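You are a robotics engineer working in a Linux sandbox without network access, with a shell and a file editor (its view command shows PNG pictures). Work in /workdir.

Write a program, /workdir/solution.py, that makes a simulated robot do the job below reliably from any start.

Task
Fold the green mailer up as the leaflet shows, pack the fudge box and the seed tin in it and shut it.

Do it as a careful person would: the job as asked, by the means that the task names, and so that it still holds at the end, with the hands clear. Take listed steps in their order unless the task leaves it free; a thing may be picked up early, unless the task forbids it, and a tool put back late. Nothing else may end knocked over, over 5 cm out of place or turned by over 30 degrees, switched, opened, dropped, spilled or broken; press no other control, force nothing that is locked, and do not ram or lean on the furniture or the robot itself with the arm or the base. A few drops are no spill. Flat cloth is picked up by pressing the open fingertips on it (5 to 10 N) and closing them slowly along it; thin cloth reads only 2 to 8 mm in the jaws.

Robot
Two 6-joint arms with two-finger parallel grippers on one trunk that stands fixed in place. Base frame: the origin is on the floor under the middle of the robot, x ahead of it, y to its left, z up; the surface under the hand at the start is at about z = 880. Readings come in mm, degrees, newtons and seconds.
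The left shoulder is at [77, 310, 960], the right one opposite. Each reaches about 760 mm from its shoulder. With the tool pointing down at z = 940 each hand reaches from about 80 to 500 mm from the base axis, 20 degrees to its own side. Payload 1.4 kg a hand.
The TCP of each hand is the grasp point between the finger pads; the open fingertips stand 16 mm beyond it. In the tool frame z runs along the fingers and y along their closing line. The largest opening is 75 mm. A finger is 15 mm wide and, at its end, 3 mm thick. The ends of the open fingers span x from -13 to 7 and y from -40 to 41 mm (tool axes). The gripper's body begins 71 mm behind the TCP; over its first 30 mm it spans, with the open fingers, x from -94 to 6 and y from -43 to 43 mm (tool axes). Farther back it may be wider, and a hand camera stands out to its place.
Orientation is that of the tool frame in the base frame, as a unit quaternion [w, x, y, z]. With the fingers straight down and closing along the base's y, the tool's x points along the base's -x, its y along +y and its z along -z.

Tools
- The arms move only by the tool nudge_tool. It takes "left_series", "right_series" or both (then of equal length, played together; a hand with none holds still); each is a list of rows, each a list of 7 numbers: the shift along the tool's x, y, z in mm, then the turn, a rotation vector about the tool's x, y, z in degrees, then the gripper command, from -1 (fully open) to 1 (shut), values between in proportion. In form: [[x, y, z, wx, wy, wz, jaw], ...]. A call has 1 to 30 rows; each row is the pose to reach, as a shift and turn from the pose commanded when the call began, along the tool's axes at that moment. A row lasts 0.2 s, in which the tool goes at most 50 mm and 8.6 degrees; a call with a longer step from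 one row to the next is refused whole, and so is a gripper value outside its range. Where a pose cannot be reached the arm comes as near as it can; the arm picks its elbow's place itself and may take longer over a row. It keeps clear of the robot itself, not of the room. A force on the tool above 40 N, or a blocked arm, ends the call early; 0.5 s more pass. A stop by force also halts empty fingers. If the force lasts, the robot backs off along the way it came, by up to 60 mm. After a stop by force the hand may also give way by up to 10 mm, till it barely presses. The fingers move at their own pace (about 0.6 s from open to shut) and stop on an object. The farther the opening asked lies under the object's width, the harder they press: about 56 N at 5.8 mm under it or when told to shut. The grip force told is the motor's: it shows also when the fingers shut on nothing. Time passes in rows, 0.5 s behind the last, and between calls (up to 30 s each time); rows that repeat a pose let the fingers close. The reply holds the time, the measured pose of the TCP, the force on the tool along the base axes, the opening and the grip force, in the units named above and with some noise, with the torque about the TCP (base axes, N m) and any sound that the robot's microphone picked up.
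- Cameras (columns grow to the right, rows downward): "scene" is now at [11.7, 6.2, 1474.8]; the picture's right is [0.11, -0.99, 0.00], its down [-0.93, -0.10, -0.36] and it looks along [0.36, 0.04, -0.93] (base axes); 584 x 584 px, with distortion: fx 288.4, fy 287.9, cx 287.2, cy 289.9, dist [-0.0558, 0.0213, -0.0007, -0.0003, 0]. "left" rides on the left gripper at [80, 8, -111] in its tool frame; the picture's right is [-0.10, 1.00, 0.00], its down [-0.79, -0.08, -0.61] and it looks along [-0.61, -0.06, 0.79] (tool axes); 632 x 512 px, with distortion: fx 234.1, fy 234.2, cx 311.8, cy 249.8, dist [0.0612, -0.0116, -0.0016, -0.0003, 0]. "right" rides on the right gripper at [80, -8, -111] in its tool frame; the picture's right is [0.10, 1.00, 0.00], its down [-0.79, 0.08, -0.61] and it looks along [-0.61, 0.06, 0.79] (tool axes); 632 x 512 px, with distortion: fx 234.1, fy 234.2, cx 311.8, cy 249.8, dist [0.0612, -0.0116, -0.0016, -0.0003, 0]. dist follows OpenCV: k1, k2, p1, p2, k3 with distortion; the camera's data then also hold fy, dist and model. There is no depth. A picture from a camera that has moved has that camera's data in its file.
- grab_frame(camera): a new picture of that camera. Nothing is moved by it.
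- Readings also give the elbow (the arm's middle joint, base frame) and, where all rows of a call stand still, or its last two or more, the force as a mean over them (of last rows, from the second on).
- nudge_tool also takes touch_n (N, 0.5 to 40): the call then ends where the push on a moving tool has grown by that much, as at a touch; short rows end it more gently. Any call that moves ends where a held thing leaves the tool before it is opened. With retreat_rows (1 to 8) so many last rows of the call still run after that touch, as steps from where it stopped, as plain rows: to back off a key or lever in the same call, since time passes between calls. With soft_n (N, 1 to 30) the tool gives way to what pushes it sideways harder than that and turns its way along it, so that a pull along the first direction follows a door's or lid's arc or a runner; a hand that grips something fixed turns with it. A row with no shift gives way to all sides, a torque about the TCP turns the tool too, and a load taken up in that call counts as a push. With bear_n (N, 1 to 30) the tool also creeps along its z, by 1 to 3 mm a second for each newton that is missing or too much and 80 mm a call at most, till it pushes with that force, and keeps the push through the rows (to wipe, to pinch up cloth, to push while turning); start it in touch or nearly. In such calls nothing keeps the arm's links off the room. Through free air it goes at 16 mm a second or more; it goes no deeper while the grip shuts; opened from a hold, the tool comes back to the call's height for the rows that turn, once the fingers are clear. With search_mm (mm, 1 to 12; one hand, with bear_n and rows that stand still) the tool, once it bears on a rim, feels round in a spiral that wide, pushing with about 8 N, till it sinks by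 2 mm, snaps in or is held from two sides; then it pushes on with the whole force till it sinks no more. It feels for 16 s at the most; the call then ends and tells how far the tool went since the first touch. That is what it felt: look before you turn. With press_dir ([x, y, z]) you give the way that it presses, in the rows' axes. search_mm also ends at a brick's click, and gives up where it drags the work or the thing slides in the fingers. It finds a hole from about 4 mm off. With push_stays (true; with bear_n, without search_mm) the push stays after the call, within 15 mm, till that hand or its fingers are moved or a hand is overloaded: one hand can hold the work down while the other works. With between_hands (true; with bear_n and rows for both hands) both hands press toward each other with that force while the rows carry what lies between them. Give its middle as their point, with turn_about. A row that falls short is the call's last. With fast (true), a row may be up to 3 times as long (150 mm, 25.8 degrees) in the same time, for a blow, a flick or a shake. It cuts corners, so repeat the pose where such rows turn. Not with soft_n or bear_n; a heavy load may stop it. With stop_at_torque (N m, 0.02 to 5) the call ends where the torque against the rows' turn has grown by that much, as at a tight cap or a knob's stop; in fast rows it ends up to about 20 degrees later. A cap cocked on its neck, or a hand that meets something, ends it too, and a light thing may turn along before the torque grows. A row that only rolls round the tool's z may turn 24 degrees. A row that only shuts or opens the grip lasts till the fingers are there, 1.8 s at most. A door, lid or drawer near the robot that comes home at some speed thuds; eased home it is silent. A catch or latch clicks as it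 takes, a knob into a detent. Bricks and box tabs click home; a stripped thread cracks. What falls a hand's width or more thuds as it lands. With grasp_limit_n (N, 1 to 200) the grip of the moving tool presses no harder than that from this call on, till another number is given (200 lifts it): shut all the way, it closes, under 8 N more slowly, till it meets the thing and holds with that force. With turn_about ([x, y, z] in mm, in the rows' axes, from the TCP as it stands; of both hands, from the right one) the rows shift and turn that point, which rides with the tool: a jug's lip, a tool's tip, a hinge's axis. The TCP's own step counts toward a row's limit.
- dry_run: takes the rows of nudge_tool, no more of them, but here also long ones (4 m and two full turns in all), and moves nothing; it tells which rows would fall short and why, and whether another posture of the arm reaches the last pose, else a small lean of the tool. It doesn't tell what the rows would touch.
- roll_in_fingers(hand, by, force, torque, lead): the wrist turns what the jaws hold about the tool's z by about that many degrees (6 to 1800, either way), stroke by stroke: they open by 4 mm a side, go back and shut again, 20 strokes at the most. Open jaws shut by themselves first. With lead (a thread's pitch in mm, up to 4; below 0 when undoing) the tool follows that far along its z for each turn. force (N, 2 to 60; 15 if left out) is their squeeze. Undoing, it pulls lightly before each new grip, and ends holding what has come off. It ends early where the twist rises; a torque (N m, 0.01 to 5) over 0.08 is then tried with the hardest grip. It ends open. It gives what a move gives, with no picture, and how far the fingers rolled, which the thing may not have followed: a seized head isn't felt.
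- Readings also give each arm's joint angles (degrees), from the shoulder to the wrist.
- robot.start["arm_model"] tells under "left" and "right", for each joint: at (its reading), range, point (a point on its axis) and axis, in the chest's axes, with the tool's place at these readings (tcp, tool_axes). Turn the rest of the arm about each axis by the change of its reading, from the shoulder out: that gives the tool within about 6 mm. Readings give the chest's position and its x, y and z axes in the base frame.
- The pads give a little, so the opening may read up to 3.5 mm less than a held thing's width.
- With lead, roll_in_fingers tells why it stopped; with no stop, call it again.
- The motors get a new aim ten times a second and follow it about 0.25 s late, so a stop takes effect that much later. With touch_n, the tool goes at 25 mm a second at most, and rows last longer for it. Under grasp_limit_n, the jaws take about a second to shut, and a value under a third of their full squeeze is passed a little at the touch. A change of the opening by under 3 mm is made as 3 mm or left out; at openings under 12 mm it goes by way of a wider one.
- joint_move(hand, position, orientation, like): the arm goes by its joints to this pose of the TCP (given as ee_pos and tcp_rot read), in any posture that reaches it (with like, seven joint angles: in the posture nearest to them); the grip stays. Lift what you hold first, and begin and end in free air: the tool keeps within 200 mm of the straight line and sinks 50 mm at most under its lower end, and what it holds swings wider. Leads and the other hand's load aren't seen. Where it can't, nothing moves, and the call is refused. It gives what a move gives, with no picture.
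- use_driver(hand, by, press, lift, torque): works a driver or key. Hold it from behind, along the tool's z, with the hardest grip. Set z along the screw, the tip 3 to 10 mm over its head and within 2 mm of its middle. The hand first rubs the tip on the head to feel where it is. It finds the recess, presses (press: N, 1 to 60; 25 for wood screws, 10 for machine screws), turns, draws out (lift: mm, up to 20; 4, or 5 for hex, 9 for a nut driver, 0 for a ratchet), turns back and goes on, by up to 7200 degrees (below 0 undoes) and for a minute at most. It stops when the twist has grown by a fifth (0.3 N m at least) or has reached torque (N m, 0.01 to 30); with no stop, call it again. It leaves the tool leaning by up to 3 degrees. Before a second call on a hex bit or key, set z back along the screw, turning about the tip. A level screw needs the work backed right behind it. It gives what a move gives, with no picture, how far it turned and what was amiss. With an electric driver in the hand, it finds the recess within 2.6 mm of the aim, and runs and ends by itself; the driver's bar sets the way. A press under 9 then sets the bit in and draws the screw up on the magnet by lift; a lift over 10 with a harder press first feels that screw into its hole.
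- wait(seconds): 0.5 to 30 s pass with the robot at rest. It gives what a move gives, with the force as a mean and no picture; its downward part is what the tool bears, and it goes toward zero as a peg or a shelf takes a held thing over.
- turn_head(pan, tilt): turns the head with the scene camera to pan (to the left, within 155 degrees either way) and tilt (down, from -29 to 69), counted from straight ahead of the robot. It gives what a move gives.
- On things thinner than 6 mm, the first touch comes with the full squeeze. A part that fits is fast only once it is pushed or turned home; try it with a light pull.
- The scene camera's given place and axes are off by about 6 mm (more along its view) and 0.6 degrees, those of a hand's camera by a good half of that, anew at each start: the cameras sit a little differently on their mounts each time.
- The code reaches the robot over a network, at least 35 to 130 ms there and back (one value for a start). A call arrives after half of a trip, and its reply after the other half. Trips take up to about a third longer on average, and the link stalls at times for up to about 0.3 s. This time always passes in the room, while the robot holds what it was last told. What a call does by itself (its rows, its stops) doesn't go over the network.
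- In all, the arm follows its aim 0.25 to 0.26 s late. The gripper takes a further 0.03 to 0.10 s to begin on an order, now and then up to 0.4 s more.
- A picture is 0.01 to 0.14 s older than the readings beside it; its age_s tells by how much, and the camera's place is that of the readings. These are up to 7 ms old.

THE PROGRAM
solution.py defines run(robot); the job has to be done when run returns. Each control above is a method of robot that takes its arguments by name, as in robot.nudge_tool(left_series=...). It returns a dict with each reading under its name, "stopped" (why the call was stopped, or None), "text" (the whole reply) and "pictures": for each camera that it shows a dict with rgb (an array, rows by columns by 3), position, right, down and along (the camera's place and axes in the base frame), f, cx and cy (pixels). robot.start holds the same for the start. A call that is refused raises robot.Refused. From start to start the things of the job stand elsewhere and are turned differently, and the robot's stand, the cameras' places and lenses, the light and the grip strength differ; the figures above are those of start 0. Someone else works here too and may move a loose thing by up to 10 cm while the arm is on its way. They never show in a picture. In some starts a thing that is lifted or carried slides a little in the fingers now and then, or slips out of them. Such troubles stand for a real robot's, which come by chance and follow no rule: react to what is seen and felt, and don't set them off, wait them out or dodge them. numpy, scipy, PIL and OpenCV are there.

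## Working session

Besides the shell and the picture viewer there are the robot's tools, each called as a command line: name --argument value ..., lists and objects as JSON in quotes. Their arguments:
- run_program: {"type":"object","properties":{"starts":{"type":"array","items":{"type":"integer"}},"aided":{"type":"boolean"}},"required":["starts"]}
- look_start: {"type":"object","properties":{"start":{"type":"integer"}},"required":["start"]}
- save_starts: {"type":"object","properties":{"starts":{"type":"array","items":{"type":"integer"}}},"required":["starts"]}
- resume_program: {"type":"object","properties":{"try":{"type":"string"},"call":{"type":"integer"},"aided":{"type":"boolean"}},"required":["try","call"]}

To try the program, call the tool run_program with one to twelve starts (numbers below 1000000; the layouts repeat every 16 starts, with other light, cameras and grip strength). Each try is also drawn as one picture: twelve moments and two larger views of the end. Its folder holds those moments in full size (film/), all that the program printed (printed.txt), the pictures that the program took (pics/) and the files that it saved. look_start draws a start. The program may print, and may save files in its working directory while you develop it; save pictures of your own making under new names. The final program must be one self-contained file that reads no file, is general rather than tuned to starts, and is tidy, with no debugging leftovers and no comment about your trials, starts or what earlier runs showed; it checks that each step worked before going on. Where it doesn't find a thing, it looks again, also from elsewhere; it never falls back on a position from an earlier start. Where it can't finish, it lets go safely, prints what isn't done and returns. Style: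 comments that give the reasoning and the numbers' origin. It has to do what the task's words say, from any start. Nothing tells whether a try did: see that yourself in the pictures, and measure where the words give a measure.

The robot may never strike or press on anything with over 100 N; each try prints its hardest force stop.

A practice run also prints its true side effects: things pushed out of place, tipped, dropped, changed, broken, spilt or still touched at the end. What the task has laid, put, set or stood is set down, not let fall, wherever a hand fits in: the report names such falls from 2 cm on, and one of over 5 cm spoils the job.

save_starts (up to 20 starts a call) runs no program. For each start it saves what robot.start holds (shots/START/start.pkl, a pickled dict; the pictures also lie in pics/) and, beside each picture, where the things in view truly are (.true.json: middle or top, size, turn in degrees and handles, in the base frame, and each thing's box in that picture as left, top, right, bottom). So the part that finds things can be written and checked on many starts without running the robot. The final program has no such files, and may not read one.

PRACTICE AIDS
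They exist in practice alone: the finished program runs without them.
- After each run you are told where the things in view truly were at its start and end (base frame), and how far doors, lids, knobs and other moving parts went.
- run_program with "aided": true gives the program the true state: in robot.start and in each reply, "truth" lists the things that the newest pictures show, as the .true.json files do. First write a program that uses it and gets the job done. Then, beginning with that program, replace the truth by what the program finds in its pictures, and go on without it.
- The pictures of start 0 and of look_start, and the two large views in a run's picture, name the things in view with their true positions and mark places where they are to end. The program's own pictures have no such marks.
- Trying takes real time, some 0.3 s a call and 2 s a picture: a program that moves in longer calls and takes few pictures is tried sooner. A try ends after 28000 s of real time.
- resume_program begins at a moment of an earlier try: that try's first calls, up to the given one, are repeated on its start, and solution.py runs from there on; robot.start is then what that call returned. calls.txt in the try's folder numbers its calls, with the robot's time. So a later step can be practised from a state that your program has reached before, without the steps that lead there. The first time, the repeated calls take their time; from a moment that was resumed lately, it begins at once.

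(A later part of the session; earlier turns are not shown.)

```bash
cd /workdir; for s in 35 37 40 44 32 33 34 38 45; do echo "-- $s"; grep -A1 'roll_over:13\(4[56]\|50\)' runs/076_start$s/log.txt | grep -v '^--\|1352' | sed -E 's/^\[[0-9]+ [0-9]+\] roll_over:(....)<lock_(l|r)[a-z_]*/\1/; s/ M\[[^ ]* [^ ]* [^ ]*//' | cut -c1-110 | paste -sd' ' | sed 's/ 1345 l/\n1345 l/'; done
```

```text
-- 35
1345 r[92 -17 14] d[7 -3 -4] F[0 0 4] w29.6 RIW=61 1346 r[99 -18 15] d[3 -2 -5] F[3 -3 4] w8.5 FR=84 RWT=70 RIW=110 1350 r[102 -18 8] d[3 -2 1] F[-1 1 11] w9.6 FR=87 RWT=81 RIW=99    >> heard: click, click
1345 l[-94 -19 13] d[-5 -1 -3] F[-1 -3 6] w29.6 LIW=61 1346 l[-102 -18 13] d[0 -2 -3] F[-1 -4 8] w8.5 LFE=90 LWT=70 LIW=110 1350 l[-103 -19 10] d[-2 -1 -1] F[-1 -2 15] w9.2 LWT=80 LIW=100    >> heard: click, click
-- 37
1345 r[91 -17 13] d[8 -3 -3] F[2 -2 4] w29.4 RIW=60 1346 r[100 -17 13] d[2 -3 -3] F[0 0 5] w8.5 RIW=106 RWT=74 1350 r[102 -17 8] d[3 -3 1] F[0 0 7] w9.4 RIW=100 RWT=80    >> heard: click, click
1345 l[-94 -17 12] d[-5 -3 -2] F[0 1 3] w29.7 LIW=61 1346 l[-102 -17 12] d[0 -3 -2] F[1 2 8] w8.5 LFE=90 LWT=69 LIW=111 1350 l[-103 -18 7] d[-2 -2 2] F[1 1 7] w9.4 LWT=81 LIW=100    >> heard: click, click
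-- 40
1345 r[92 -19 14] d[7 -1 -4] F[4 -2 4] w29.4 RIW=61 1346 r[100 -19 14] d[2 -1 -4] F[-4 4 6] w8.5 RWT=69 RIW=111 LBE=89 1350 r[102 -19 5] d[3 -1 4] F[-1 0 8] w9.7 RWT=82 RIW=99    >> heard: click, click
1345 l[-95 -17 12] d[-4 -3 -2] F[0 0 7] w29.7 LIW=61 1346 l[-103 -17 12] d[1 -3 -2] F[0 1 10] w8.5 LFE=90 LIW=109 LWT=71 1350 l[-105 -18 8] d[0 -2 1] F[1 0 12] w9.2 LIW=100 LWT=81    >> heard: click, click
-- 44
1345 r[93 -19 13] d[6 -1 -3] F[3 -2 4] w29.8 RIW=60 1346 r[100 -19 13] d[2 -1 -3] F[3 -4 4] w8.5 RIW=108 RWT=72 1350 r[102 -19 7] d[3 -1 2] F[1 -2 11] w9.2 RIW=100 RWT=80    >> heard: click, click
1345 l[-95 -19 11] d[-4 -1 -1] F[-1 -2 3] w29.2 LIW=63 1346 l[-103 -18 12] d[1 -2 -2] F[0 5 5] w8.5 LIW=108 LWT=73 LFE=90 1350 l[-105 -19 8] d[0 -1 1] F[0 -1 11] w9.2 LIW=99 LWT=81 BA=88    >> heard: click, click
-- 32
1345 r[91 -18 14] d[8 -2 -4] F[0 -1 2] w30.4 RIW=60 1346 r[100 -17 14] d[2 -3 -4] F[-3 3 8] w8.6 RWT=71 RIW=109 1350 r[101 -18 6] d[4 -2 3] F[-1 0 7] w9.4 RWT=80 RIW=100    >> heard: click, click
1345 l[-94 -18 11] d[-5 -2 -1] F[1 1 5] w30.0 LIW=61 1346 l[-102 -18 11] d[0 -2 -1] F[0 0 8] w8.6 LFE=90 LWT=72 LIW=108 1350 l[-104 -19 9] d[-1 -1 0] F[1 -2 11] w9.4 LWT=81 LIW=100    >> heard: click, click
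-- 33
1345 r[93 -16 13] d[6 -4 -3] F[3 -2 4] w29.6 RIW=61 1346 r[101 -16 13] d[1 -4 -3] F[-2 3 5] w8.4 RWT=69 RIW=111 1350 r[103 -16 4] d[2 -4 5] F[-2 1 6] w9.3 RWT=81 RIW=100    >> heard: click, click
1345 l[-94 -19 13] d[-5 -1 -3] F[0 -1 9] w28.7 LIW=61 1346 l[-102 -19 13] d[0 -1 -3] F[0 1 11] w8.7 LWT=71 LIW=109 1350 l[-104 -20 11] d[-1 0 -2] F[1 -2 26] w8.7
-- 34
1345 r[91 -18 14] d[8 -2 -4] F[0 0 3] w31.3 RIW=60 1346 r[99 -17 13] d[3 -3 -3] F[-2 1 6] w8.4 RWT=70 RIW=110 1350 r[102 -18 6] d[3 -2 3] F[-2 0 9] w9.5 RWT=81 RIW=100    >> heard: click, click
1345 l[-94 -18 13] d[-5 -2 -3] F[1 -3 6] w29.4 LIW=61 LFE=92 1346 l[-102 -18 12] d[0 -2 -2] F[1 2 8] w8.4 LIW=109 LWT=72 BA=87 LFE=90 1350 l[-103 -19 8] d[-2 -1 1] F[1 0 8] w9.5 LIW=100 LWT=81    >> heard: click, click
-- 38
1345 r[92 -18 13] d[7 -2 -3] F[0 0 2] w30.2 RIW=60 1346 r[101 -18 13] d[1 -2 -3] F[-2 0 5] w8.4 RIW=109 RWT=72 1350 r[102 -19 10] d[3 -1 -1] F[0 0 15] w9.4 RIW=99 RWT=81    >> heard: click, click
1345 l[-93 -18 14] d[-6 -2 -4] F[-1 -3 14] w28.6 LIW=61 1346 l[-101 -18 13] d[-1 -2 -3] F[0 0 12] w8.4 LFE=90 LIW=105 LWT=75 1350 l[-103 -18 8] d[-2 -2 1] F[2 -1 8] w9.4 LIW=100 LWT=81 BA=88    >> heard: click, click
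-- 45
1345 r[93 -18 13] d[6 -2 -3] F[4 -2 3] w29.7 RIW=60 1346 r[101 -18 13] d[1 -2 -3] F[4 -3 4] w8.6 RFE=90 BA=88 RWT=73 RIW=108 LBE=90 1350 r[103 -18 6] d[2 -2 3] F[0 1 6] w9.6 RWT=81 RIW=100    >> heard: click, click
1345 l[-95 -19 12] d[-4 -1 -2] F[0 -4 9] w30.0 LIW=61 1346 l[-103 -18 12] d[1 -2 -2] F[0 -3 8] w8.6 FR=87 LWT=70 LIW=110 1350 l[-104 -19 8] d[-1 -1 1] F[1 1 9] w9.2 LWT=80 LIW=100    >> heard: click, click
```

```bash
cd /workdir; echo 40; dev/L 076_start40 7 10 175 | grep -v 'fork\|pinch:\|take_wing\|leave_wing' | head -90
```

```text
40
== 7 pack the fudge box from call 240 t=344
[246 355] pack:1487 r[297 102 14] d[-1 0 -1] F[1 2 2] w74.5
[247 358] pack:1489 r[297 102 13] d[-1 0 0] F[0 0 0] w49.0
[248 359] pack:1493 r[297 100 44] d[0 2 4] F[1 -2 -2] w49.0
   look 252 pack moved[-0.9 -0.2 -0.1] err[-0.5 -2.6 -0.4] LFE=83/90 LBE=82/90 RFE=82/90 RBE=82/90 RIW=105/98
[253 365] set_down:1466<pack r[-35 3 7] d[1 3 0] F[4 -1 1] w49.0
[254 366] set_down:1467<pack r[-35 4 8] d[1 2 -1] F[0 1 1] w62.8
[255 368] set_down:1468<pack r[-34 -4 79] d[0 1 0] F[1 0 -3] w62.8
   look 260 step moved[0.2 0.3 0.2] err[-0.3 -2.3 -0.2] LFE=82/90 LBE=82/90 RFE=83/90 RBE=82/90 RIW=104/98
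== 8 pack the seed tin from call 261 t=373
[267 381] pack:1487 r[199 85 13] d[-1 0 0] F[0 0 2] w75.0 M[390 79 741]-88 LI=1
[268 383] pack:1489 r[199 85 12] d[-1 0 1] F[1 1 1] w51.8
[269 384] pack:1493 r[199 83 44] d[-1 3 4] F[0 1 -2] w51.8
   look 273 pack moved[-16.9   1.9   2.5] err[ 1.8 -0.4  0.2] LFE=82/90 LBE=82/90 LWT=86/81 RFE=83/90 RBE=82/90 RIW=105/98
[274 390] set_down:1466<pack r[40 5 8] d[-2 1 -1] F[0 0 2] w51.8
[275 391] set_down:1467<pack r[40 6 8] d[-2 0 -1] F[1 0 0] w62.8
[276 392] set_down:1468<pack r[39 -4 78] d[-1 0 2] F[-4 3 -2] w62.8
   look 281 step moved[-0.6 -1.6 -0.1] err[ 1.2 -2.1  0.2] LFE=81/90 LBE=81/90 LWT=86/81 RFE=84/90 RBE=82/90 RIW=104/98
== 9 fold wings and flap in from call 282 t=397
   look 286 approach moved[-0.2 -0.3 -0.5] err[ 1.  -2.4 -0.3] LFE=80/90 LBE=81/90 RFE=84/90 RBE=82/90 RIW=104/98
   look 291 approach moved[-0.4 -1.1  0.3] err[ 0.7 -2.5 -0. ] LFE=83/90 LBE=80/90 LWT=86/81 RFE=84/90 RBE=82/90 RIW=105/98
[295 414] release:875<fold_lid_edges l[-59 68 226] d[0 0 1] F[0 0 -2] w38.2 M[387 81 742]-89
   look 299 approach moved[-2.2 -1.4 -1.7] err[ 1.6 -3.   0.3] LI=7/-0 FL=-7/-0 LFE=82/90 LBE=81/90 RBE=83/90 RIW=104/98 RW=175/172
[303 427] fold_lid_edges:1577 l[-69 60 129] d[1 0 -1] F[-2 1 2] w6.7 M[387 81 742]-88
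   look 308 approach moved[-2.1 -3.2  0.2] err[ 0.4 -4.2 -0.5] FR=95/89 FL=-10/-0 LFE=79/90 LBE=79/90 LIW=104/99 LW=104/100 RBE=83/90 RIW=104/98
[309 436] fold_flap:1543<fold_lid_edges l[-46 98 268] d[0 -3 -24] F[-8 2 14] w54.3 FL=4
[310 437] fold_flap:1546<fold_lid_edges l[-45 68 259] d[-1 4 -13] F[-3 5 7] w54.5 r[73 74 127] d[-2 -2 1] F[5 -9 0] w5.5 M[390 80 742]-87 LI=3 FL=29
[311 438] fold_flap:1546<fold_lid_edges l[-47 44 228] d[1 2 1] F[-2 6 3] w54.5 r[72 74 128] d[-1 -2 0] F[2 -7 -1] w5.5 M[391 81 742]-87 FL=68
[312 439] fold_flap:1546<fold_lid_edges l[-49 39 198] d[3 -3 2] F[-1 2 4] w54.7 r[71 71 128] d[0 1 1] F[1 1 1] w5.5 M[390 83 742]-88 FL=99
[313 440] fold_flap:1546<fold_lid_edges l[-48 41 197] d[1 -5 -11] F[-3 -3 14] w50.1 r[71 71 128] d[0 1 1] F[1 0 0] w5.5 M[389 83 742]-89 LI=1 FL=103
[314 441] fold_flap:1546<fold_lid_edges l[-46 46 198] d[0 -11 -22] F[-7 -3 19] w40.7 r[71 70 128] d[-1 2 1] F[1 0 0] w5.5 M[389 82 742]-89 FL=108
[315 443] fold_flap:1547<fold_lid_edges l[-47 47 197] d[0 -11 -22] F[-5 -2 18] w40.7
[316 445] fold_flap:1548<fold_lid_edges l[-47 24 263] d[0 1 0] F[-1 1 -1] w57.7 M[389 83 742]-90 FL=60
[317 449] fold_lid_edges:1584 r[68 16 105] d[0 -1 -2] F[0 1 3] w5.3 M[388 87 743]-92/1 BA=91 LI=49
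[318 451] fold_lid_edges:1586 r[67 37 122] d[1 0 0] F[0 -1 0] w5.3 M[387 89 741]-92 LI=25
   look 324 step moved[-7.3  4.8 -2. ] err[ 0.2 -1.4  0.5] LI=24/22 FL=64/60 LFE=82/90 LBE=82/90 LIW=104/99 RFE=83/90 RBE=81/90 RIW=104/97 RW=101/104
== 10 shut the lid from call 324 t=457
   look 329 approach moved[-1.1  0.   0.1] err[-0.9 -1.4  0.6] LFE=81/90 LBE=82/90 LIW=105/99 RBE=82/90
[330 469] shut:1628 l[-1 -9 172] d[1 0 -1] F[-2 -2 0] w74.8 r[25 71 40] d[0 0 2] F[-2 8 -2] w0.0 M[387 90 741]-92
[331 471] shut:1629 l[1 -45 148] d[-1 -7 -5] F[-2 -5 10] w75.2 M[387 90 742]-92 LI=41 FL=55
[332 473] shut:1630 l[2 -32 125] d[-2 -13 -9] F[-5 -8 20] w74.8 M[392 90 766]-92/22 BA=90 LI=73
[333 475] shut:1632 l[7 1 135] d[-7 -38 -18] F[-2 -4 14] w62.8 r[28 87 32] d[-3 -16 10] F[4 3 -3] w0.0 M[383 86 781]-94/37 LI=68 FL=93
[334 476] shut:1632 l[5 -16 125] d[-5 -18 -20] F[-8 -15 30] w60.5 r[27 77 38] d[-2 -6 4] F[1 8 -1] w0.0 M[377 85 773]-93/29 FR=91 BA=91 LI=65 FL=98
[335 477] shut:1632 l[10 -18 113] d[-10 -21 -24] F[-7 -21 29] w60.5 r[27 85 39] d[-2 -14 3] F[4 11 0] w0.0 M[391 78 763]-92/19
[336 478] shut:1632 l[12 -20 102] d[-12 -21 -26] F[-6 -18 22] w60.5 r[27 91 40] d[-2 -20 2] F[6 12 0] w0.0 M[402 77 755]-93/12
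[337 480] shut:1634 l[15 18 127] d[0 0 0] F[-2 -3 10] w60.5 M[416 77 770]-93/26
   >> stopped in row 8 (left hand): the force on the tool passed its limit at 53 N
[338 481]  l[16 18 127] d[0 0 0] F[-1 -2 9] w60.5 r[28 123 34] d[-3 -52 8] F[3 -6 2] w0.0
[339 483] release:875 l[-19 -23 162] d[5 15 16] F[0 -2 -4] w60.5 M[365 114 802]-92/31
[340 485] release:875 r[72 116 77] d[-2 -35 8] F[-2 3 -1] w38.0
   look 346 step moved[-25.3 -16.6  -0.5] err[ 0.4 -0.3  0.1] LI=30/30 FL=61/60 LFE=80/90 LBE=81/90 LIW=107/98 RBE=83/90 RIW=103/97
   look 351 approach moved[ 1.5 -0.1  0.1] err[ 1.9 -0.4  0.2] LFE=80/90 LBE=80/90 LWT=86/81 LIW=107/98 LW=105/100 RBE=83/90
[352 499] shut:1628 l[-1 -21 170] d[1 4 0] F[0 -1 1] w75.0 r[29 117 28] d[-4 -46 14] F[-1 1 -1] w0.0 M[374 114 741]-91 LI=38 FL=69
[353 501] shut:1629 l[0 -46 147] d[0 -2 -1] F[-1 -3 0] w75.0 LI=46 FL=60
[354 503] shut:1630 l[1 -44 120] d[-1 2 -2] F[0 1 2] w69.0 LI=57
[355 504] shut:1632 l[1 -33 122] d[-1 -1 -1] F[1 3 1] w61.2 r[27 114 31] d[-2 -43 11] F[2 -3 1] w0.0 M[382 113 741]-90 FL=67
[356 505] shut:1632 l[1 -23 113] d[-1 -9 -6] F[2 2 1] w49.2 r[28 107 27] d[-3 -36 15] F[-2 4 -1] w0.0 M[403 112 741]-90 LI=63 FL=72
[357 506] shut:1632 l[1 -28 98] d[-1 -9 -7] F[0 -1 2] w49.2 r[28 107 27] d[-3 -36 15] F[-2 4 -1] w0.0 LI=70
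[358 508] shut:1632 l[2 -32 85] d[-2 -7 -6] F[0 1 1] w49.2 r[28 109 30] d[-3 -38 12] F[1 -2 0] w0.0 M[404 112 741]-90 LI=76
[359 512] shut:1634 l[1 -43 73] d[-1 -7 -3] F[-1 -2 22] w53.8 BA=91 LI=87 FL=35
[360 514] shut:1636 l[3 -49 131] d[-3 -2 1] F[0 2 -2] w54.3 r[60 141 63] d[-1 -39 8] F[-4 9 -2] w0.0 LI=63 FL=47
   look 365 step moved[ 2.5 33.2  1.7] err[ 0.4 -0.4 -0.1] LI=53/52 FL=48/48 LFE=82/90 LBE=81/90 LIW=105/98 RBE=84/90
!! shut the lid: the right hand cannot reach
[367 524]  l[-26 -51 221] d[-3 2 0] F[0 -3 -2] w75.0 r[193 9 153] d[3 -12 22] F[0 2 0] w74.8
[368 525] release:875 l[-28 -51 226] d[-2 2 0] F[0 -4 -2] w75.0
[369 527] release:875 r[242 0 189] d[5 -2 22] F[-1 -4 1] w74.8
   look 374 step moved[-0.3 -0.7  0.1] err[ 0.1 -1.2  0. ] LFE=83/90 LBE=82/90 LIW=105/98 RBE=84/90
!! shut the lid: the right hand cannot reach
[376 533]  l[-27 -48 220] d[-2 0 2] F[-1 -3 -1] w75.0 r[197 40 164] d[2 -9 10] F[0 -2 1] w74.8
[377 534] release:875 l[-29 -48 225] d[-1 -1 1] F[0 -3 -2] w75.0
[378 536] release:875 r[248 31 195] d[2 0 17] F[-1 0 -2] w74.8
   look 383 step moved[-0.   0.1  0. ] err[ 0.1 -1.1  0. ] LFE=84/90 LBE=83/90 LIW=106/98 RBE=84/90
FAILED RuntimeError: no more goes ['step:1741', 'step:940', 'counted:1739']
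```

```bash
cd /workdir; for s in 44 33 32 38; do echo "-- $s"; dev/L 076_start$s 10 10 175 | grep -v '^==' | sed -E 's/ (L|R)(F|B)E=[0-9]+\/[0-9]+//g; s/ [LR]IW=[0-9]+\/[0-9]+//g; s/ w0.0//' | head -14; done; for s in 35 37 44 32 33 34 38 45; do echo $s $(dev/L 076_start$s 9 9 | grep -B1 'fold_flap:154[37]' | grep -v '^--' | sed -E 's/.*(err\[[^]]*\]).*/\1/; s/.*fold_lid_edges l\[[^]]*\] (d\[[^]]*\]) F\[[^]]* (-?[0-9]+)\].* (FL=[0-9]+).*/\1 F\2 \3/;  s/.*fold_lid_edges l\[[^]]*\] (d\[[^]]*\]) F\[[^]]* (-?[0-9]+)\].*/\1 F\2/' | head -4); done
```

```text
-- 44
   look 308 approach moved[-3.4  0.7  0. ] err[-1.7  1.5  0.4]
[309 467] shut:1628 l[0 1 176] d[0 1 -1] F[-1 1 3] w75.0 r[25 71 42] d[0 0 0] F[-3 7 -3] M[390 67 741]-94
[310 470] shut:1629 l[2 -41 150] d[-2 -10 -7] F[-2 -4 12] w75.0 LI=37 FL=62
[311 471] shut:1630 l[4 -22 130] d[-4 -23 -15] F[-7 -6 23] w73.2 M[395 67 765]-94/21 BA=90 LI=63 FL=69
[312 473] shut:1632 l[5 -6 130] d[0 0 0] F[-1 0 2] w61.0 r[25 71 41] d[0 0 0] F[-1 1 0] M[389 66 741]-94 LI=29 FL=115
   >> stopped in row 3 (left hand): the held thing left the tool
[313 474] shut:1632 l[6 -9 128] d[-6 -28 -10] F[0 1 8] w61.2 r[25 70 42] d[0 1 0] F[-1 4 -1]
[314 476] shut:1632 l[4 -19 115] d[-4 -14 -10] F[1 1 4] w59.8 r[25 69 42] d[0 2 0] F[3 -2 1] M[388 66 741]-94 LI=40
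[315 477] shut:1632 l[4 -25 101] d[-4 -13 -12] F[-3 -5 9] w59.8 r[25 69 42] d[0 2 0] F[2 -2 0] M[389 65 742]-93 LI=50
[316 478] shut:1632 l[5 -29 91] d[-5 -12 -14] F[-1 -2 8] w59.8 r[25 70 42] d[0 1 0] F[1 -2 0] M[389 64 741]-93 LI=57
[317 481] shut:1634 l[15 26 110] d[0 0 0] F[-6 -5 23] w59.5 M[395 58 778]-96/34 BA=84 LI=71
   >> stopped in row 11 (left hand): the force on the tool passed its limit at 47 N
[318 483]  l[15 26 110] d[0 0 0] F[-4 -3 20] w59.8 r[32 105 27] d[-7 -34 15] F[1 0 -1]
[319 485] release:875 l[-18 -1 148] d[3 16 18] F[0 0 -3] w58.0 M[386 90 745]-96/2 BA=88 LI=22
-- 33
   look 322 approach moved[-2.1 -1.7 -0.3] err[-3.1 -0.2 -0.6] FL=79/65 LWT=84/70 RWT=87/81
[323 464] shut:1628 l[-1 -5 173] d[1 2 0] F[-1 -1 1] w74.8 r[25 79 47] d[0 -8 -5] F[1 -5 2] M[390 74 741]-96 LI=20
[324 466] shut:1629 l[1 -37 154] d[-1 -11 -8] F[-1 -4 16] w75.1 M[388 74 743]-96/1 LI=35 FL=61
[325 467] shut:1630 l[4 -11 133] d[-4 -31 -15] F[-5 -3 20] w72.2 M[398 73 775]-96/30 BA=90 LI=67 FL=71
[326 469] shut:1632 l[9 4 137] d[-9 -38 -17] F[-3 1 9] w63.2 r[29 80 37] d[-4 -9 5] F[3 -2 -1] M[385 70 782]-97/38 RIW=98 LI=63 FL=93
[327 470] shut:1632 l[9 -2 130] d[-9 -30 -22] F[-1 0 10] w58.0 r[27 68 40] d[-2 3 2] F[1 -2 0] M[369 70 781]-97/37 BA=86 LI=66 FL=108
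[328 471] shut:1632 l[10 -4 124] d[-10 -33 -32] F[-3 -9 20] w57.4 r[27 69 41] d[-2 2 1] F[1 4 -1] M[369 67 774]-95/30 FR=91 BA=84 FL=115
[329 472] shut:1632 l[14 -10 115] d[-14 -29 -36] F[-5 -11 21] w57.1 r[26 73 43] d[-1 -2 -1] F[-1 9 1] M[374 62 767]-92/23
[330 475] shut:1634 l[22 26 110] d[0 0 0] F[-3 -3 13] w58.9 M[390 59 781]-95/37 LI=69
   >> stopped in row 11 (left hand): the force on the tool passed its limit at 46 N
[331 476]  l[22 26 111] d[0 0 0] F[-2 -3 13] w58.9 r[31 96 30] d[-6 -25 12] F[2 -5 1]
[332 478] release:875 l[-13 3 151] d[3 12 14] F[2 1 -4] w56.8 M[384 94 746]-95/2 BA=86 LI=18
[333 480] release:875 r[75 99 74] d[-5 -18 11] F[-2 6 -1] w38.0 M[385 94 746]-95/3
   look 339 step moved[-72.4 -22.6  -0.8] err[-1.9  0.8  0.6] LI=35/32 FL=66/66 LWT=86/70
-- 32
   look 308 approach moved[-1.7  0.8  0.1] err[-1.7  0.5  0.2] FL=71/66 RWT=87/81
[309 456] shut:1628 l[1 -10 173] d[-1 1 -1] F[0 1 2] w74.5 r[26 72 42] d[-1 -1 0] F[-4 7 -2] M[388 70 741]-94
[310 458] shut:1629 l[1 -47 145] d[-1 -5 -1] F[0 -2 1] w74.5 LI=44
[311 459] shut:1630 l[2 -45 118] d[-2 0 -2] F[2 1 3] w68.6 LI=57
[312 460] shut:1632 l[0 -38 119] d[0 0 -2] F[0 0 2] w60.8 r[26 69 42] d[-1 2 0] F[0 6 -2] M[387 70 741]-94 FL=83
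[313 462] shut:1632 l[-1 -34 105] d[1 0 0] F[0 -1 2] w49.1 r[25 68 43] d[0 3 -1] F[0 6 0] LI=62 FL=111
[314 463] shut:1632 l[0 -37 91] d[0 -2 -2] F[0 -2 2] w49.1 r[25 68 43] d[0 3 -1] F[0 5 0] LI=66 FL=114
[315 464] shut:1632 l[0 -38 80] d[0 -3 -3] F[0 -1 3] w49.1 r[25 69 43] d[0 2 -1] F[3 -3 2] M[388 70 741]-94 LI=72
[316 468] shut:1634 l[1 -48 69] d[-1 -5 -2] F[-2 -2 19] w55.0 M[387 70 741]-94 LI=91 FL=89
[317 471] shut:1636 l[-1 -53 126] d[1 1 3] F[0 1 -2] w55.4 r[60 102 67] d[-1 0 4] F[-2 6 -2]
   look 322 step moved[ 3.5 -3.1 -1.3] err[ 1.7  0.5 -0.1] LI=89/91 FL=88/89
-- 38
   look 312 approach moved[-1.2 -2.2  0.1] err[-1.3 -1.2  0.5]
[313 461] shut:1628 l[0 -3 174] d[0 -1 -1] F[0 0 2] w74.9 r[25 71 41] d[0 0 1] F[-2 7 -2] M[392 71 741]-94
[314 463] shut:1629 l[1 -45 146] d[-1 -6 -2] F[0 -3 1] w74.9 LI=43
[315 464] shut:1630 l[2 -45 118] d[-2 0 -2] F[1 -2 4] w69.1 M[389 71 741]-94 LI=55 FL=68
[316 466] shut:1632 l[1 -36 118] d[-1 0 0] F[2 3 2] w61.2 r[26 67 43] d[-1 4 -1] F[-1 2 0] FL=87
[317 467] shut:1632 l[0 -34 106] d[0 1 -1] F[0 0 2] w49.7 r[25 67 43] d[0 4 -1] F[1 -2 1] M[389 71 741]-95 LI=61 FL=112
[318 468] shut:1632 l[0 -39 90] d[0 0 0] F[0 -3 0] w49.4 r[25 67 43] d[0 4 -1] F[1 -1 0] M[390 71 741]-95 LI=71
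[319 470] shut:1632 l[-1 -41 77] d[1 0 -1] F[-2 -4 5] w49.4 r[25 69 43] d[0 2 -1] F[1 -1 1] M[392 71 741]-96 LI=77 FL=110
[320 474] shut:1634 l[-1 -48 69] d[1 -3 -1] F[0 -1 19] w54.0 M[390 71 741]-96 LI=91 FL=89
[321 476] shut:1636 l[0 -52 128] d[0 0 2] F[0 0 -3] w54.5 r[60 101 67] d[-1 2 4] F[-1 7 -1]
   look 326 step moved[ 1.6 -2.9 -2.6] err[ 0.1 -0.  -0.1] LI=88/91 FL=88/89
35 err[ 1. -1.4 0. ] d[0 -1 0] F-1 FL=3 d[0 -5 -17] F18 d[0 -5 -17] F17
37 err[ 0.4 -0.7 0.8] d[-1 -4 -4] F2 FL=8 d[2 -3 -9] F16 d[2 -3 -9] F14
44 err[ 0.7 -0.3 0.2] d[0 -4 -2] F3 FL=6 d[0 -4 -15] F16 d[-1 -4 -15] F16
32 err[ 0.6 -0.3 0.8] d[0 -1 -2] F1 FL=2 d[1 -2 -13] F16 d[0 -2 -13] F15
33 err[-2. 0.2 0.6] d[-2 -2 -2] F0 FL=5 d[-1 -3 -12] F14 d[-1 -3 -12] F14
34 err[-0.1 -1. 0.4] d[1 -1 0] F2 FL=4 d[0 -3 -16] F17 d[0 -3 -16] F17
38 err[-0.9 -0.1 0.4] d[0 0 0] F0 d[-1 -5 -16] F16 d[-1 -5 -16] F17
45 err[-1.4 -0.7 -0.1] d[0 0 1] F1 d[3 -13 -29] F26 FL=10 d[3 -13 -29] F25
```

```bash
cd /workdir; dev/L 076_start45 9 9 175 | sed -E 's/ (L|R)(F|B)E=[0-9]+\/[0-9]+//g; s/ [LR]IW=[0-9]+\/[0-9]+//g' | head -34; grep -h 'lock_left_side:1421' runs/076_*/log.txt | cut -c1-150
```

```text
== 9 fold wings and flap in from call 262 t=372
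   look 266 approach moved[ 0.3  0.8 -0.1] err[-2.  -0.1 -0.1]
[267 378] pinch:1019<take_flap l[-60 72 222] d[0 1 0] F[-1 -1 0] w2.0
   look 271 approach moved[0.9 0.  0.1] err[-1. -0.  0.] LWT=86/80 RWT=86/81
[272 385] take_wing:1562<fold_lid_edges r[104 70 126] d[-4 -7 3] F[3 7 -2] w61.4 M[383 58 742]-92 RW=74
[273 386] take_wing:1563<fold_lid_edges r[69 62 126] d[-1 1 2] F[3 -4 1] w61.7 RW=130
[274 387] take_wing:1564<fold_lid_edges r[69 66 127] d[-1 2 2] F[2 -3 -1] w5.6 M[387 57 742]-92 RIW=98 RW=172
[275 389] release:875<fold_lid_edges l[-61 73 224] d[1 1 2] F[0 0 -2] w38.0 M[388 58 742]-93
   look 279 approach moved[-2.5  1.  -2. ] err[ 0.5 -1.   0. ] RWT=86/81 RW=166/172
[280 396] take_wing:1562<fold_lid_edges l[-103 62 126] d[3 -1 3] F[-5 4 -2] w62.0 M[384 57 741]-92 LW=87
[281 397] take_wing:1563<fold_lid_edges l[-70 59 124] d[2 3 5] F[-3 2 -2] w62.0 M[387 58 742]-92 LW=130
[282 398] take_wing:1564<fold_lid_edges l[-70 65 125] d[2 2 3] F[-2 -4 -1] w6.3 M[389 59 742]-93 LW=172
[283 402] fold_lid_edges:1577 l[-70 65 125] d[2 2 3] F[-1 -4 0] w5.9 M[389 59 742]-92
[284 405] leave_wing:1569<fold_lid_edges l[-159 69 128] d[-1 1 0] F[1 -5 1] w62.4 M[390 59 742]-93 LW=100
   look 288 approach moved[-3.   1.2 -0.1] err[-1.4 -0.7 -0.1] LW=101/100 RW=166/172
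[289 410] fold_flap:1543<fold_lid_edges l[-46 119 238] d[0 0 1] F[-2 7 1] w54.5
[290 411] fold_flap:1546<fold_lid_edges l[-47 94 239] d[1 1 4] F[-2 8 0] w54.1 r[70 73 128] d[1 -4 0] F[-1 -3 -2] w5.6 M[394 59 743]-90/1 LI=1 FL=11
[291 412] fold_flap:1546<fold_lid_edges l[-49 73 231] d[3 -6 0] F[-3 11 7] w53.8 r[70 69 126] d[1 0 2] F[1 -5 -4] w6.6 M[391 57 742]-87 BA=91 LI=4 FL=15
[292 413] fold_flap:1546<fold_lid_edges l[-51 68 207] d[5 -14 -4] F[-5 7 11] w53.5 r[70 63 126] d[1 6 2] F[5 -4 0] w7.3 M[385 55 741]-85 LI=6 FL=12
[293 414] fold_flap:1546<fold_lid_edges l[-51 66 206] d[5 -13 -18] F[-10 3 20] w48.8 r[70 63 126] d[1 6 2] F[4 -4 1] w7.3 M[385 55 741]-86
[294 415] fold_flap:1546<fold_lid_edges l[-49 64 207] d[3 -13 -29] F[-16 3 26] w38.9 r[71 62 126] d[0 7 3] F[5 -2 0] w7.3 M[384 53 742]-86 FL=10
[295 417] fold_flap:1547<fold_lid_edges l[-49 64 207] d[3 -13 -29] F[-16 3 25] w38.9
[296 419] fold_flap:1548<fold_lid_edges l[-48 60 263] d[2 -10 4] F[-2 7 -2] w57.8 M[371 61 747]-85/3 LI=-3 FL=14
[297 423] fold_lid_edges:1584 r[66 15 106] d[2 5 -1] F[1 -1 4] w5.3 M[386 67 742]-95/1 LI=45 FL=3
[298 425] fold_lid_edges:1586 r[66 39 124] d[2 3 -1] F[-1 -2 -1] w5.3 M[388 67 743]-95/1 LI=21
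[299 428] leave_wing:1569<fold_lid_edges r[160 44 123] d[0 -1 1] F[-1 3 -2] w62.4 M[390 68 741]-95 LI=19 RW=104
   look 304 step moved[-65.5  -6.1 -23.6] err[-0.5  0.6  0.3] LI=27/23 FL=2/3 RW=104/103
!! fold wings and flap in: the left hand cannot reach
[305 434]  l[-92 -90 169] d[-3 2 1] F[-1 0 0] w74.9 r[218 148 176] d[5 0 -2] F[0 -2 0] w74.6
[306 436] release:875 l[-128 -125 204] d[-3 -1 0] F[2 0 0] w74.9
[307 438] release:875 r[236 155 235] d[2 0 0] F[0 -3 -2] w74.6
   look 312 step moved[-1.6  0.2  0.2] err[-2.1  0.8  0.5] RWT=88/81
!! fold wings and flap in: the left hand cannot reach
[313 442]  l[-148 -118 171] d[-3 -2 -2] F[2 0 2] w74.9 r[165 115 178] d[1 1 -3] F[-1 3 0] w74.6
[213 318] lock_left_side:1421<counted r[101 -20 25] d[4 0 0] F[-4 2 4] w8.6 M[385 61 744]-90/1
[227 332] lock_left_side:1421<counted r[102 -17 26] d[3 -3 -1] F[-3 2 4] w8.7 M[385 59 742]-90
[216 333] lock_left_side:1421<counted r[105 -20 25] d[0 0 0] F[-3 2 1] w8.4 M[386 54 742]-90 BA=88
[245 368] lock_left_side:1421<counted r[101 -19 27] d[4 -1 -2] F[-3 2 6] w8.5 M[385 62 743]-90/1
[229 349] lock_left_side:1421<counted r[103 -20 25] d[2 0 0] F[-2 1 1] w8.5 M[383 58 742]-90
[214 321] lock_left_side:1421<counted r[104 -19 26] d[1 -1 -1] F[-3 2 0] w8.6 M[385 58 742]-90
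[234 337] lock_left_side:1421<counted r[102 -19 27] d[3 -1 -2] F[-4 2 5] w8.5 M[390 61 742]-90
[213 329] lock_left_side:1421<counted r[103 -18 26] d[2 -2 -1] F[-4 2 5] w8.5 M[387 57 743]-90
[214 313] lock_left_side:1421<counted r[105 -20 26] d[0 0 -1] F[-3 3 0] w8.6 M[387 54 742]-91
```

```bash
cd /workdir; wc src/*; cat src/a_geometry.py src/b_arm.py
```

```text
  112   483  3383 src/a_geometry.py
  155  1129  7951 src/b_arm.py
  102   587  4767 src/c_mailer.py
  319  2214 16545 src/d_vision.py
  189  1231 10249 src/e_motion.py
  802  5025 43214 src/f_job.py
 1679 10669 86109 total
"""Fold the green roll-end mailer, pack the fudge box and the seed tin in it, and shut it.

The order is the leaflet's: front and back wall up, the four ears in, each side rolled over its
ears until the tabs click, the goods in, wings and tuck flap in, lid down.

The flat blank, whose shape is known, first serves to calibrate the arms and cameras. From then
on its outline is fitted in the pictures before every step (where does it lie?) and after it (did
the fold take?). Creases keep only about 55 % of a bend, so most are folded well past their goal.

Units are mm, degrees and N. A pose is a 4 x 4 matrix. The box frame has its origin on the table
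under the middle of the base, u to the right, v toward the lid and z up.
"""
import re
from itertools import product
from typing import NamedTuple

import cv2
import numpy as np
from scipy.ndimage import binary_opening, gaussian_filter, map_coordinates
from scipy.optimize import least_squares
from scipy.spatial import cKDTree
from scipy.spatial.transform import Rotation


class Trouble(Exception):
    """A step cannot be done, or did not work although it was repeated."""


# ---------------------------------------------------------------------------------- geometry

U, V, Z = np.eye(3)


def sind(angle):
    return np.sin(np.radians(angle))


def cosd(angle):
    return np.cos(np.radians(angle))


def pose(rotation, position):
    T = np.eye(4)
    T[:3, :3], T[:3, 3] = rotation, position
    return T


def shift(vector):
    return pose(np.eye(3), vector)


def turn(axis, angle):
    """Rotation matrix about a unit axis."""
    x, y, z = axis
    K = np.array([[0, -z, y], [z, 0, -x], [-y, x, 0]])
    return np.eye(3) + sind(angle) * K + (1 - cosd(angle)) * K @ K


def about(point, axis, angle):
    """The motion that turns about the line through a point."""
    R = turn(axis, angle)
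    return pose(R, point - R @ point)


def inv(T):
    return pose(T[:3, :3].T, -T[:3, :3].T @ T[:3, 3])


def apply(T, points):
    return np.asarray(points, float) @ T[:3, :3].T + T[:3, 3]


def to_six(T):
    """A pose as shift and rotation vector, the form of a row of nudge_tool."""
    return np.concatenate([T[:3, 3], Rotation.from_matrix(T[:3, :3]).as_rotvec(degrees=True)])


def from_six(six):
    return pose(Rotation.from_rotvec(six[3:], degrees=True).as_matrix(), six[:3])


def apart(A, B):
    """Distance and angle between two poses."""
    return np.linalg.norm(to_six(inv(A) @ B).reshape(2, 3), axis=1)


def between(A, B, share):
    return A @ from_six(share * to_six(inv(A) @ B))


def level(x, y, z, yaw):
    return pose(turn(Z, yaw), [x, y, z])


def yaw_of(T):
    return np.degrees(np.arctan2(T[1, 0], T[0, 0]))


def leaning(inward, backward, azimuth):
    """Axes of the right tool in the box frame. The fingers point down, tilted toward the box's
    middle and toward the lid. The camera rides inward (azimuth 0), in front (-90) or outward."""
    across = np.cross(-Z, [-sind(inward) / cosd(inward), sind(backward) / cosd(backward), -1])
    slope = np.linalg.norm(across)
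    tilt = turn(across / (slope + 1e-12), np.degrees(np.arctan(slope)))
    return tilt @ turn(Z, -azimuth) @ turn(V, 180)


def to_block(points, low, high):
    """Distance of points from a block that is square to the axes."""
    return np.linalg.norm(np.maximum(np.maximum(low - points, points - high), 0), axis=-1)


# -------------------------------------------------------------------------------------- arms

TIP = 16  # the fingertips stand this far beyond the TCP
OPEN = 75


class Aim(NamedTuple):
    """Where a hand is truly to be, its opening and the force that it is to exert."""
    pose: np.ndarray
    gap: float
    force: np.ndarray = np.zeros(3)

    def moved(self, motion):
        return self._replace(pose=motion @ self.pose)

    def withdrawn(self, back, up=0):
        """Drawn back along the fingers and lifted, pressing on nothing."""
        return Aim(shift(up * Z) @ self.pose @ shift(-back * Z), self.gap)

    def opened(self, gap):
        return self._replace(gap=gap)

    def pressing(self, force):
        return self._replace(force=np.asarray(force, float))


class Arm:
    """Kinematics of one arm, and the difference between where it is read and where it is."""

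    # Joints of the left arm at the angles HOME, and their ranges, from the robot's arm model.
    HOME = np.array([0, 0, 90, 0, 90, 0])
    POINTS = np.array([[60, 300, 919.1], [80, 300, 960], [80, 300, 1224],
                       [325, 300, 1284], [399, 300, 1284], [434.3, 300, 1284]])
    AXES = np.array([[0, 0, -1], [0, 1, 0], [0, 1, 0], [0, 1, 0], [0, 0, 1], [-1, 0, 0]])
    LOW = np.array([-148, -88, 2, -88, 2, -118])
    HIGH = np.array([173, 118, 175, 88, 178, 118])
    # N m per radian, from how far the hand stays behind its command under a known push.
    STIFFNESS = np.array([330, 330, 190, 20, 13, 10])
    # Sag that the motors do not see, in degrees per metre of the hand's lever. This and the tilt
    # of the mount in placed() belong to the arm's build and were measured with its camera.
    SAG = np.array([0, 1.14, 0.65, 4.5, 6.46, 0])
    # Usual size of what calibrate() finds: offsets of the six joints, a shift of the whole arm,
    # and the shift and turn of the camera on its mount.
    SPREAD = np.array([.6, .4, .5, 2.5, 1.3, 1.9, 2.5, 1.5, 1, 2, 2, 3.2, .25, .25, .2])

    def __init__(self, name, start):
        self.name = name
        self.side = 1 if name == 'left' else -1
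        self.errors = np.zeros(15)
        self.command = self.read(start)
        self.mount = inv(self.command) @ camera_pose(start['pictures'][name])
        self.aim = Aim(self.true_pose(self.command), OPEN)
        self.adrift = True  # command is a reading, which is some mm off what the robot holds

    def read(self, reply):
        w, x, y, z = reply[self.name + '_tcp_rot']
        return pose(Rotation.from_quat([x, y, z, w]).as_matrix(), reply[self.name + '_ee_pos'])

    def chain(self, angles):
        """Tool poses, joint points and joint axes for rows of joint angles."""
        angles = np.atleast_2d(angles) - self.HOME
        T = np.tile(np.eye(4), (len(angles), 1, 1))
        points, axes = [], []
        for point, axis, q in zip(self.POINTS * [1, self.side, 1],
                                  self.AXES * [self.side, 1, self.side], angles.T):
            points.append(T[:, :3, :3] @ point + T[:, :3, 3])
            axes.append(T[:, :3, :3] @ axis)
            joint = np.tile(np.eye(4), (len(angles), 1, 1))
            joint[:, :3, :3] = Rotation.from_rotvec(np.outer(q, axis), degrees=True).as_matrix()
            joint[:, :3, 3] = point - joint[:, :3, :3] @ point
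            T = T @ joint
        tool = pose(turn(V, 90), [565.3, 300 * self.side, 1240])
        return T @ tool, np.stack(points, 1), np.stack(axes, 1)

    def solve(self, T):
        """Joint angles for a tool pose, and the degrees left to the nearest limit (< 0: none)."""
        x, z = T[:3, 0], T[:3, 2]
        wrist = T[:3, 3] - 44 * x - 166.3 * z - [60, 300 * self.side, 960]
        heading = np.arctan2(wrist[1], wrist[0])
        ahead = np.array([np.cos(heading), np.sin(heading), 0])
        across = np.array([-ahead[1], ahead[0], 0])
        # Joints 2 to 4 are parallel: a two-link arm in the upright plane through the wrist.
        pitch = np.arctan2(-z[2], z @ ahead)
        out = np.hypot(wrist[0], wrist[1]) - 20 - 74 * np.cos(pitch)
        up = wrist[2] + 74 * np.sin(pitch)
        upper, fore, reach = 264, np.hypot(245, 60), np.hypot(out, up)
        bend = np.arccos(np.clip((reach**2 - upper**2 - fore**2) / (2 * upper * fore), -1, 1))
        q2 = np.arctan2(out, up) - np.arctan2(fore * np.sin(bend), upper + fore * np.cos(bend))
        q3 = bend + np.arctan2(60, 245)
        q4 = (pitch - q2 - q3 + 1.5 * np.pi) % (2 * np.pi) - np.pi
        q5 = np.pi / 2 + self.side * np.arcsin(np.clip(z @ across, -1, 1))
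        x0 = -ahead * np.sin(pitch) - Z * np.cos(pitch)
        roll = np.arctan2(-T[:3, 1] @ x0, x @ x0)
        q = np.degrees([-self.side * heading, q2, q3, q4, q5, -self.side * roll])
        return q, min((q - self.LOW).min(), (self.HIGH - q).min(), (upper + fore - reach) / 1.5)

    def torques(self, q, point, force):
        """Joint torques (N m) of a force at a point that is given in the tool frame."""
        (T,), (points,), (axes,) = self.chain(q)
        return np.cross(axes, apply(T, point) - points) @ force / 1000

    def offsets(self, q):
        return self.errors[:6] + self.SAG * self.torques(q, [-44, 0, -110], -Z)

    def placed(self):
        """Where the arm as a whole truly stands. The joint offsets are made up for at one
        posture, hand down in front of the shoulder, so the tool is read rightly there."""
        posture = np.array([0, 20, 80, 80, 90, 0])
        read, true = self.chain([posture, posture + self.errors[:6]])[0][:, :3, 3]
        return shift(self.errors[6:9] + [-0.5, 0, 2.8] + read - true) @ about(read, V, -1.13)

    def true_pose(self, read):
        q = self.solve(read)[0]
        return self.placed() @ self.chain(q + self.offsets(q))[0][0]

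    def true_camera(self, read_camera):
        return self.true_pose(read_camera @ inv(self.mount)) @ self.mount @ from_six(self.errors[9:])

    def angles_for(self, aim):
        """The joint angles to command, and the degrees left to a limit. The joints are soft, so
        a force is had by aiming past the spot."""
        q, margin = self.solve(inv(self.placed()) @ aim.pose)
        q += np.degrees(self.torques(q, TIP * Z, aim.force) / self.STIFFNESS) - self.offsets(q)
        return q, min(margin, (q - self.LOW).min(), (self.HIGH - q).min())

    def command_for(self, aim):
        q, margin = self.angles_for(aim)
        if margin < -1:
            raise Trouble(f'the {self.name} hand cannot reach')
        return self.chain(q)[0][0]

    def balls(self, angles, gap, load=()):
        """Centres (for each row of angles) and radii of balls that cover hand and forearm."""
        fingers = [(x, side * (gap / 2 + half), z, half + 5) for side in (-1, 1)
                   for x, z, half in ((-1, 10, 2), (-4, -6, 4), (-9, -24, 8), (-16, -46, 12))]
        rack = [(x, y, -84, 19) for x in (-79, -56, -32, -9) for y in (-29, 0, 29)]
        rest = [(-44, 0, -115, 33), (-44, 0, -145, 33), (10, 0, -135, 12), (45, 0, -135, 14),
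                (87, 8 * self.side, -121, 24)]
        hand = np.array(fingers + rack + rest + list(load), float)
        T, joints, _ = self.chain(angles)
        on_hand = hand[:, :3] @ T[:, :3, :3].transpose(0, 2, 1) + T[:, None, :3, 3]
        on_arm = [joints[:, 4]] + [joints[:, 3] + t * (joints[:, 2] - joints[:, 3])
                                   for t in (0, .2, .4, .6, .8)]
        return (np.concatenate([on_hand, np.stack(on_arm, 1)], 1),
                np.concatenate([hand[:, 3], [40, 45, 38, 38, 38, 38]]))


def self_clearance(centres, radii, other):
    """Room of each ball beyond the 38 mm that the robot keeps from its own shoulder plate and
    from the balls of its other arm."""
    to_plate = to_block(centres, np.array([-81, -420, 873]), np.array([145, 420, 893]))
    to_other = np.linalg.norm(centres[..., None, :] - other[0], axis=-1) - other[1]
    return np.minimum(to_plate, to_other.min(-1)) - radii - 38
```

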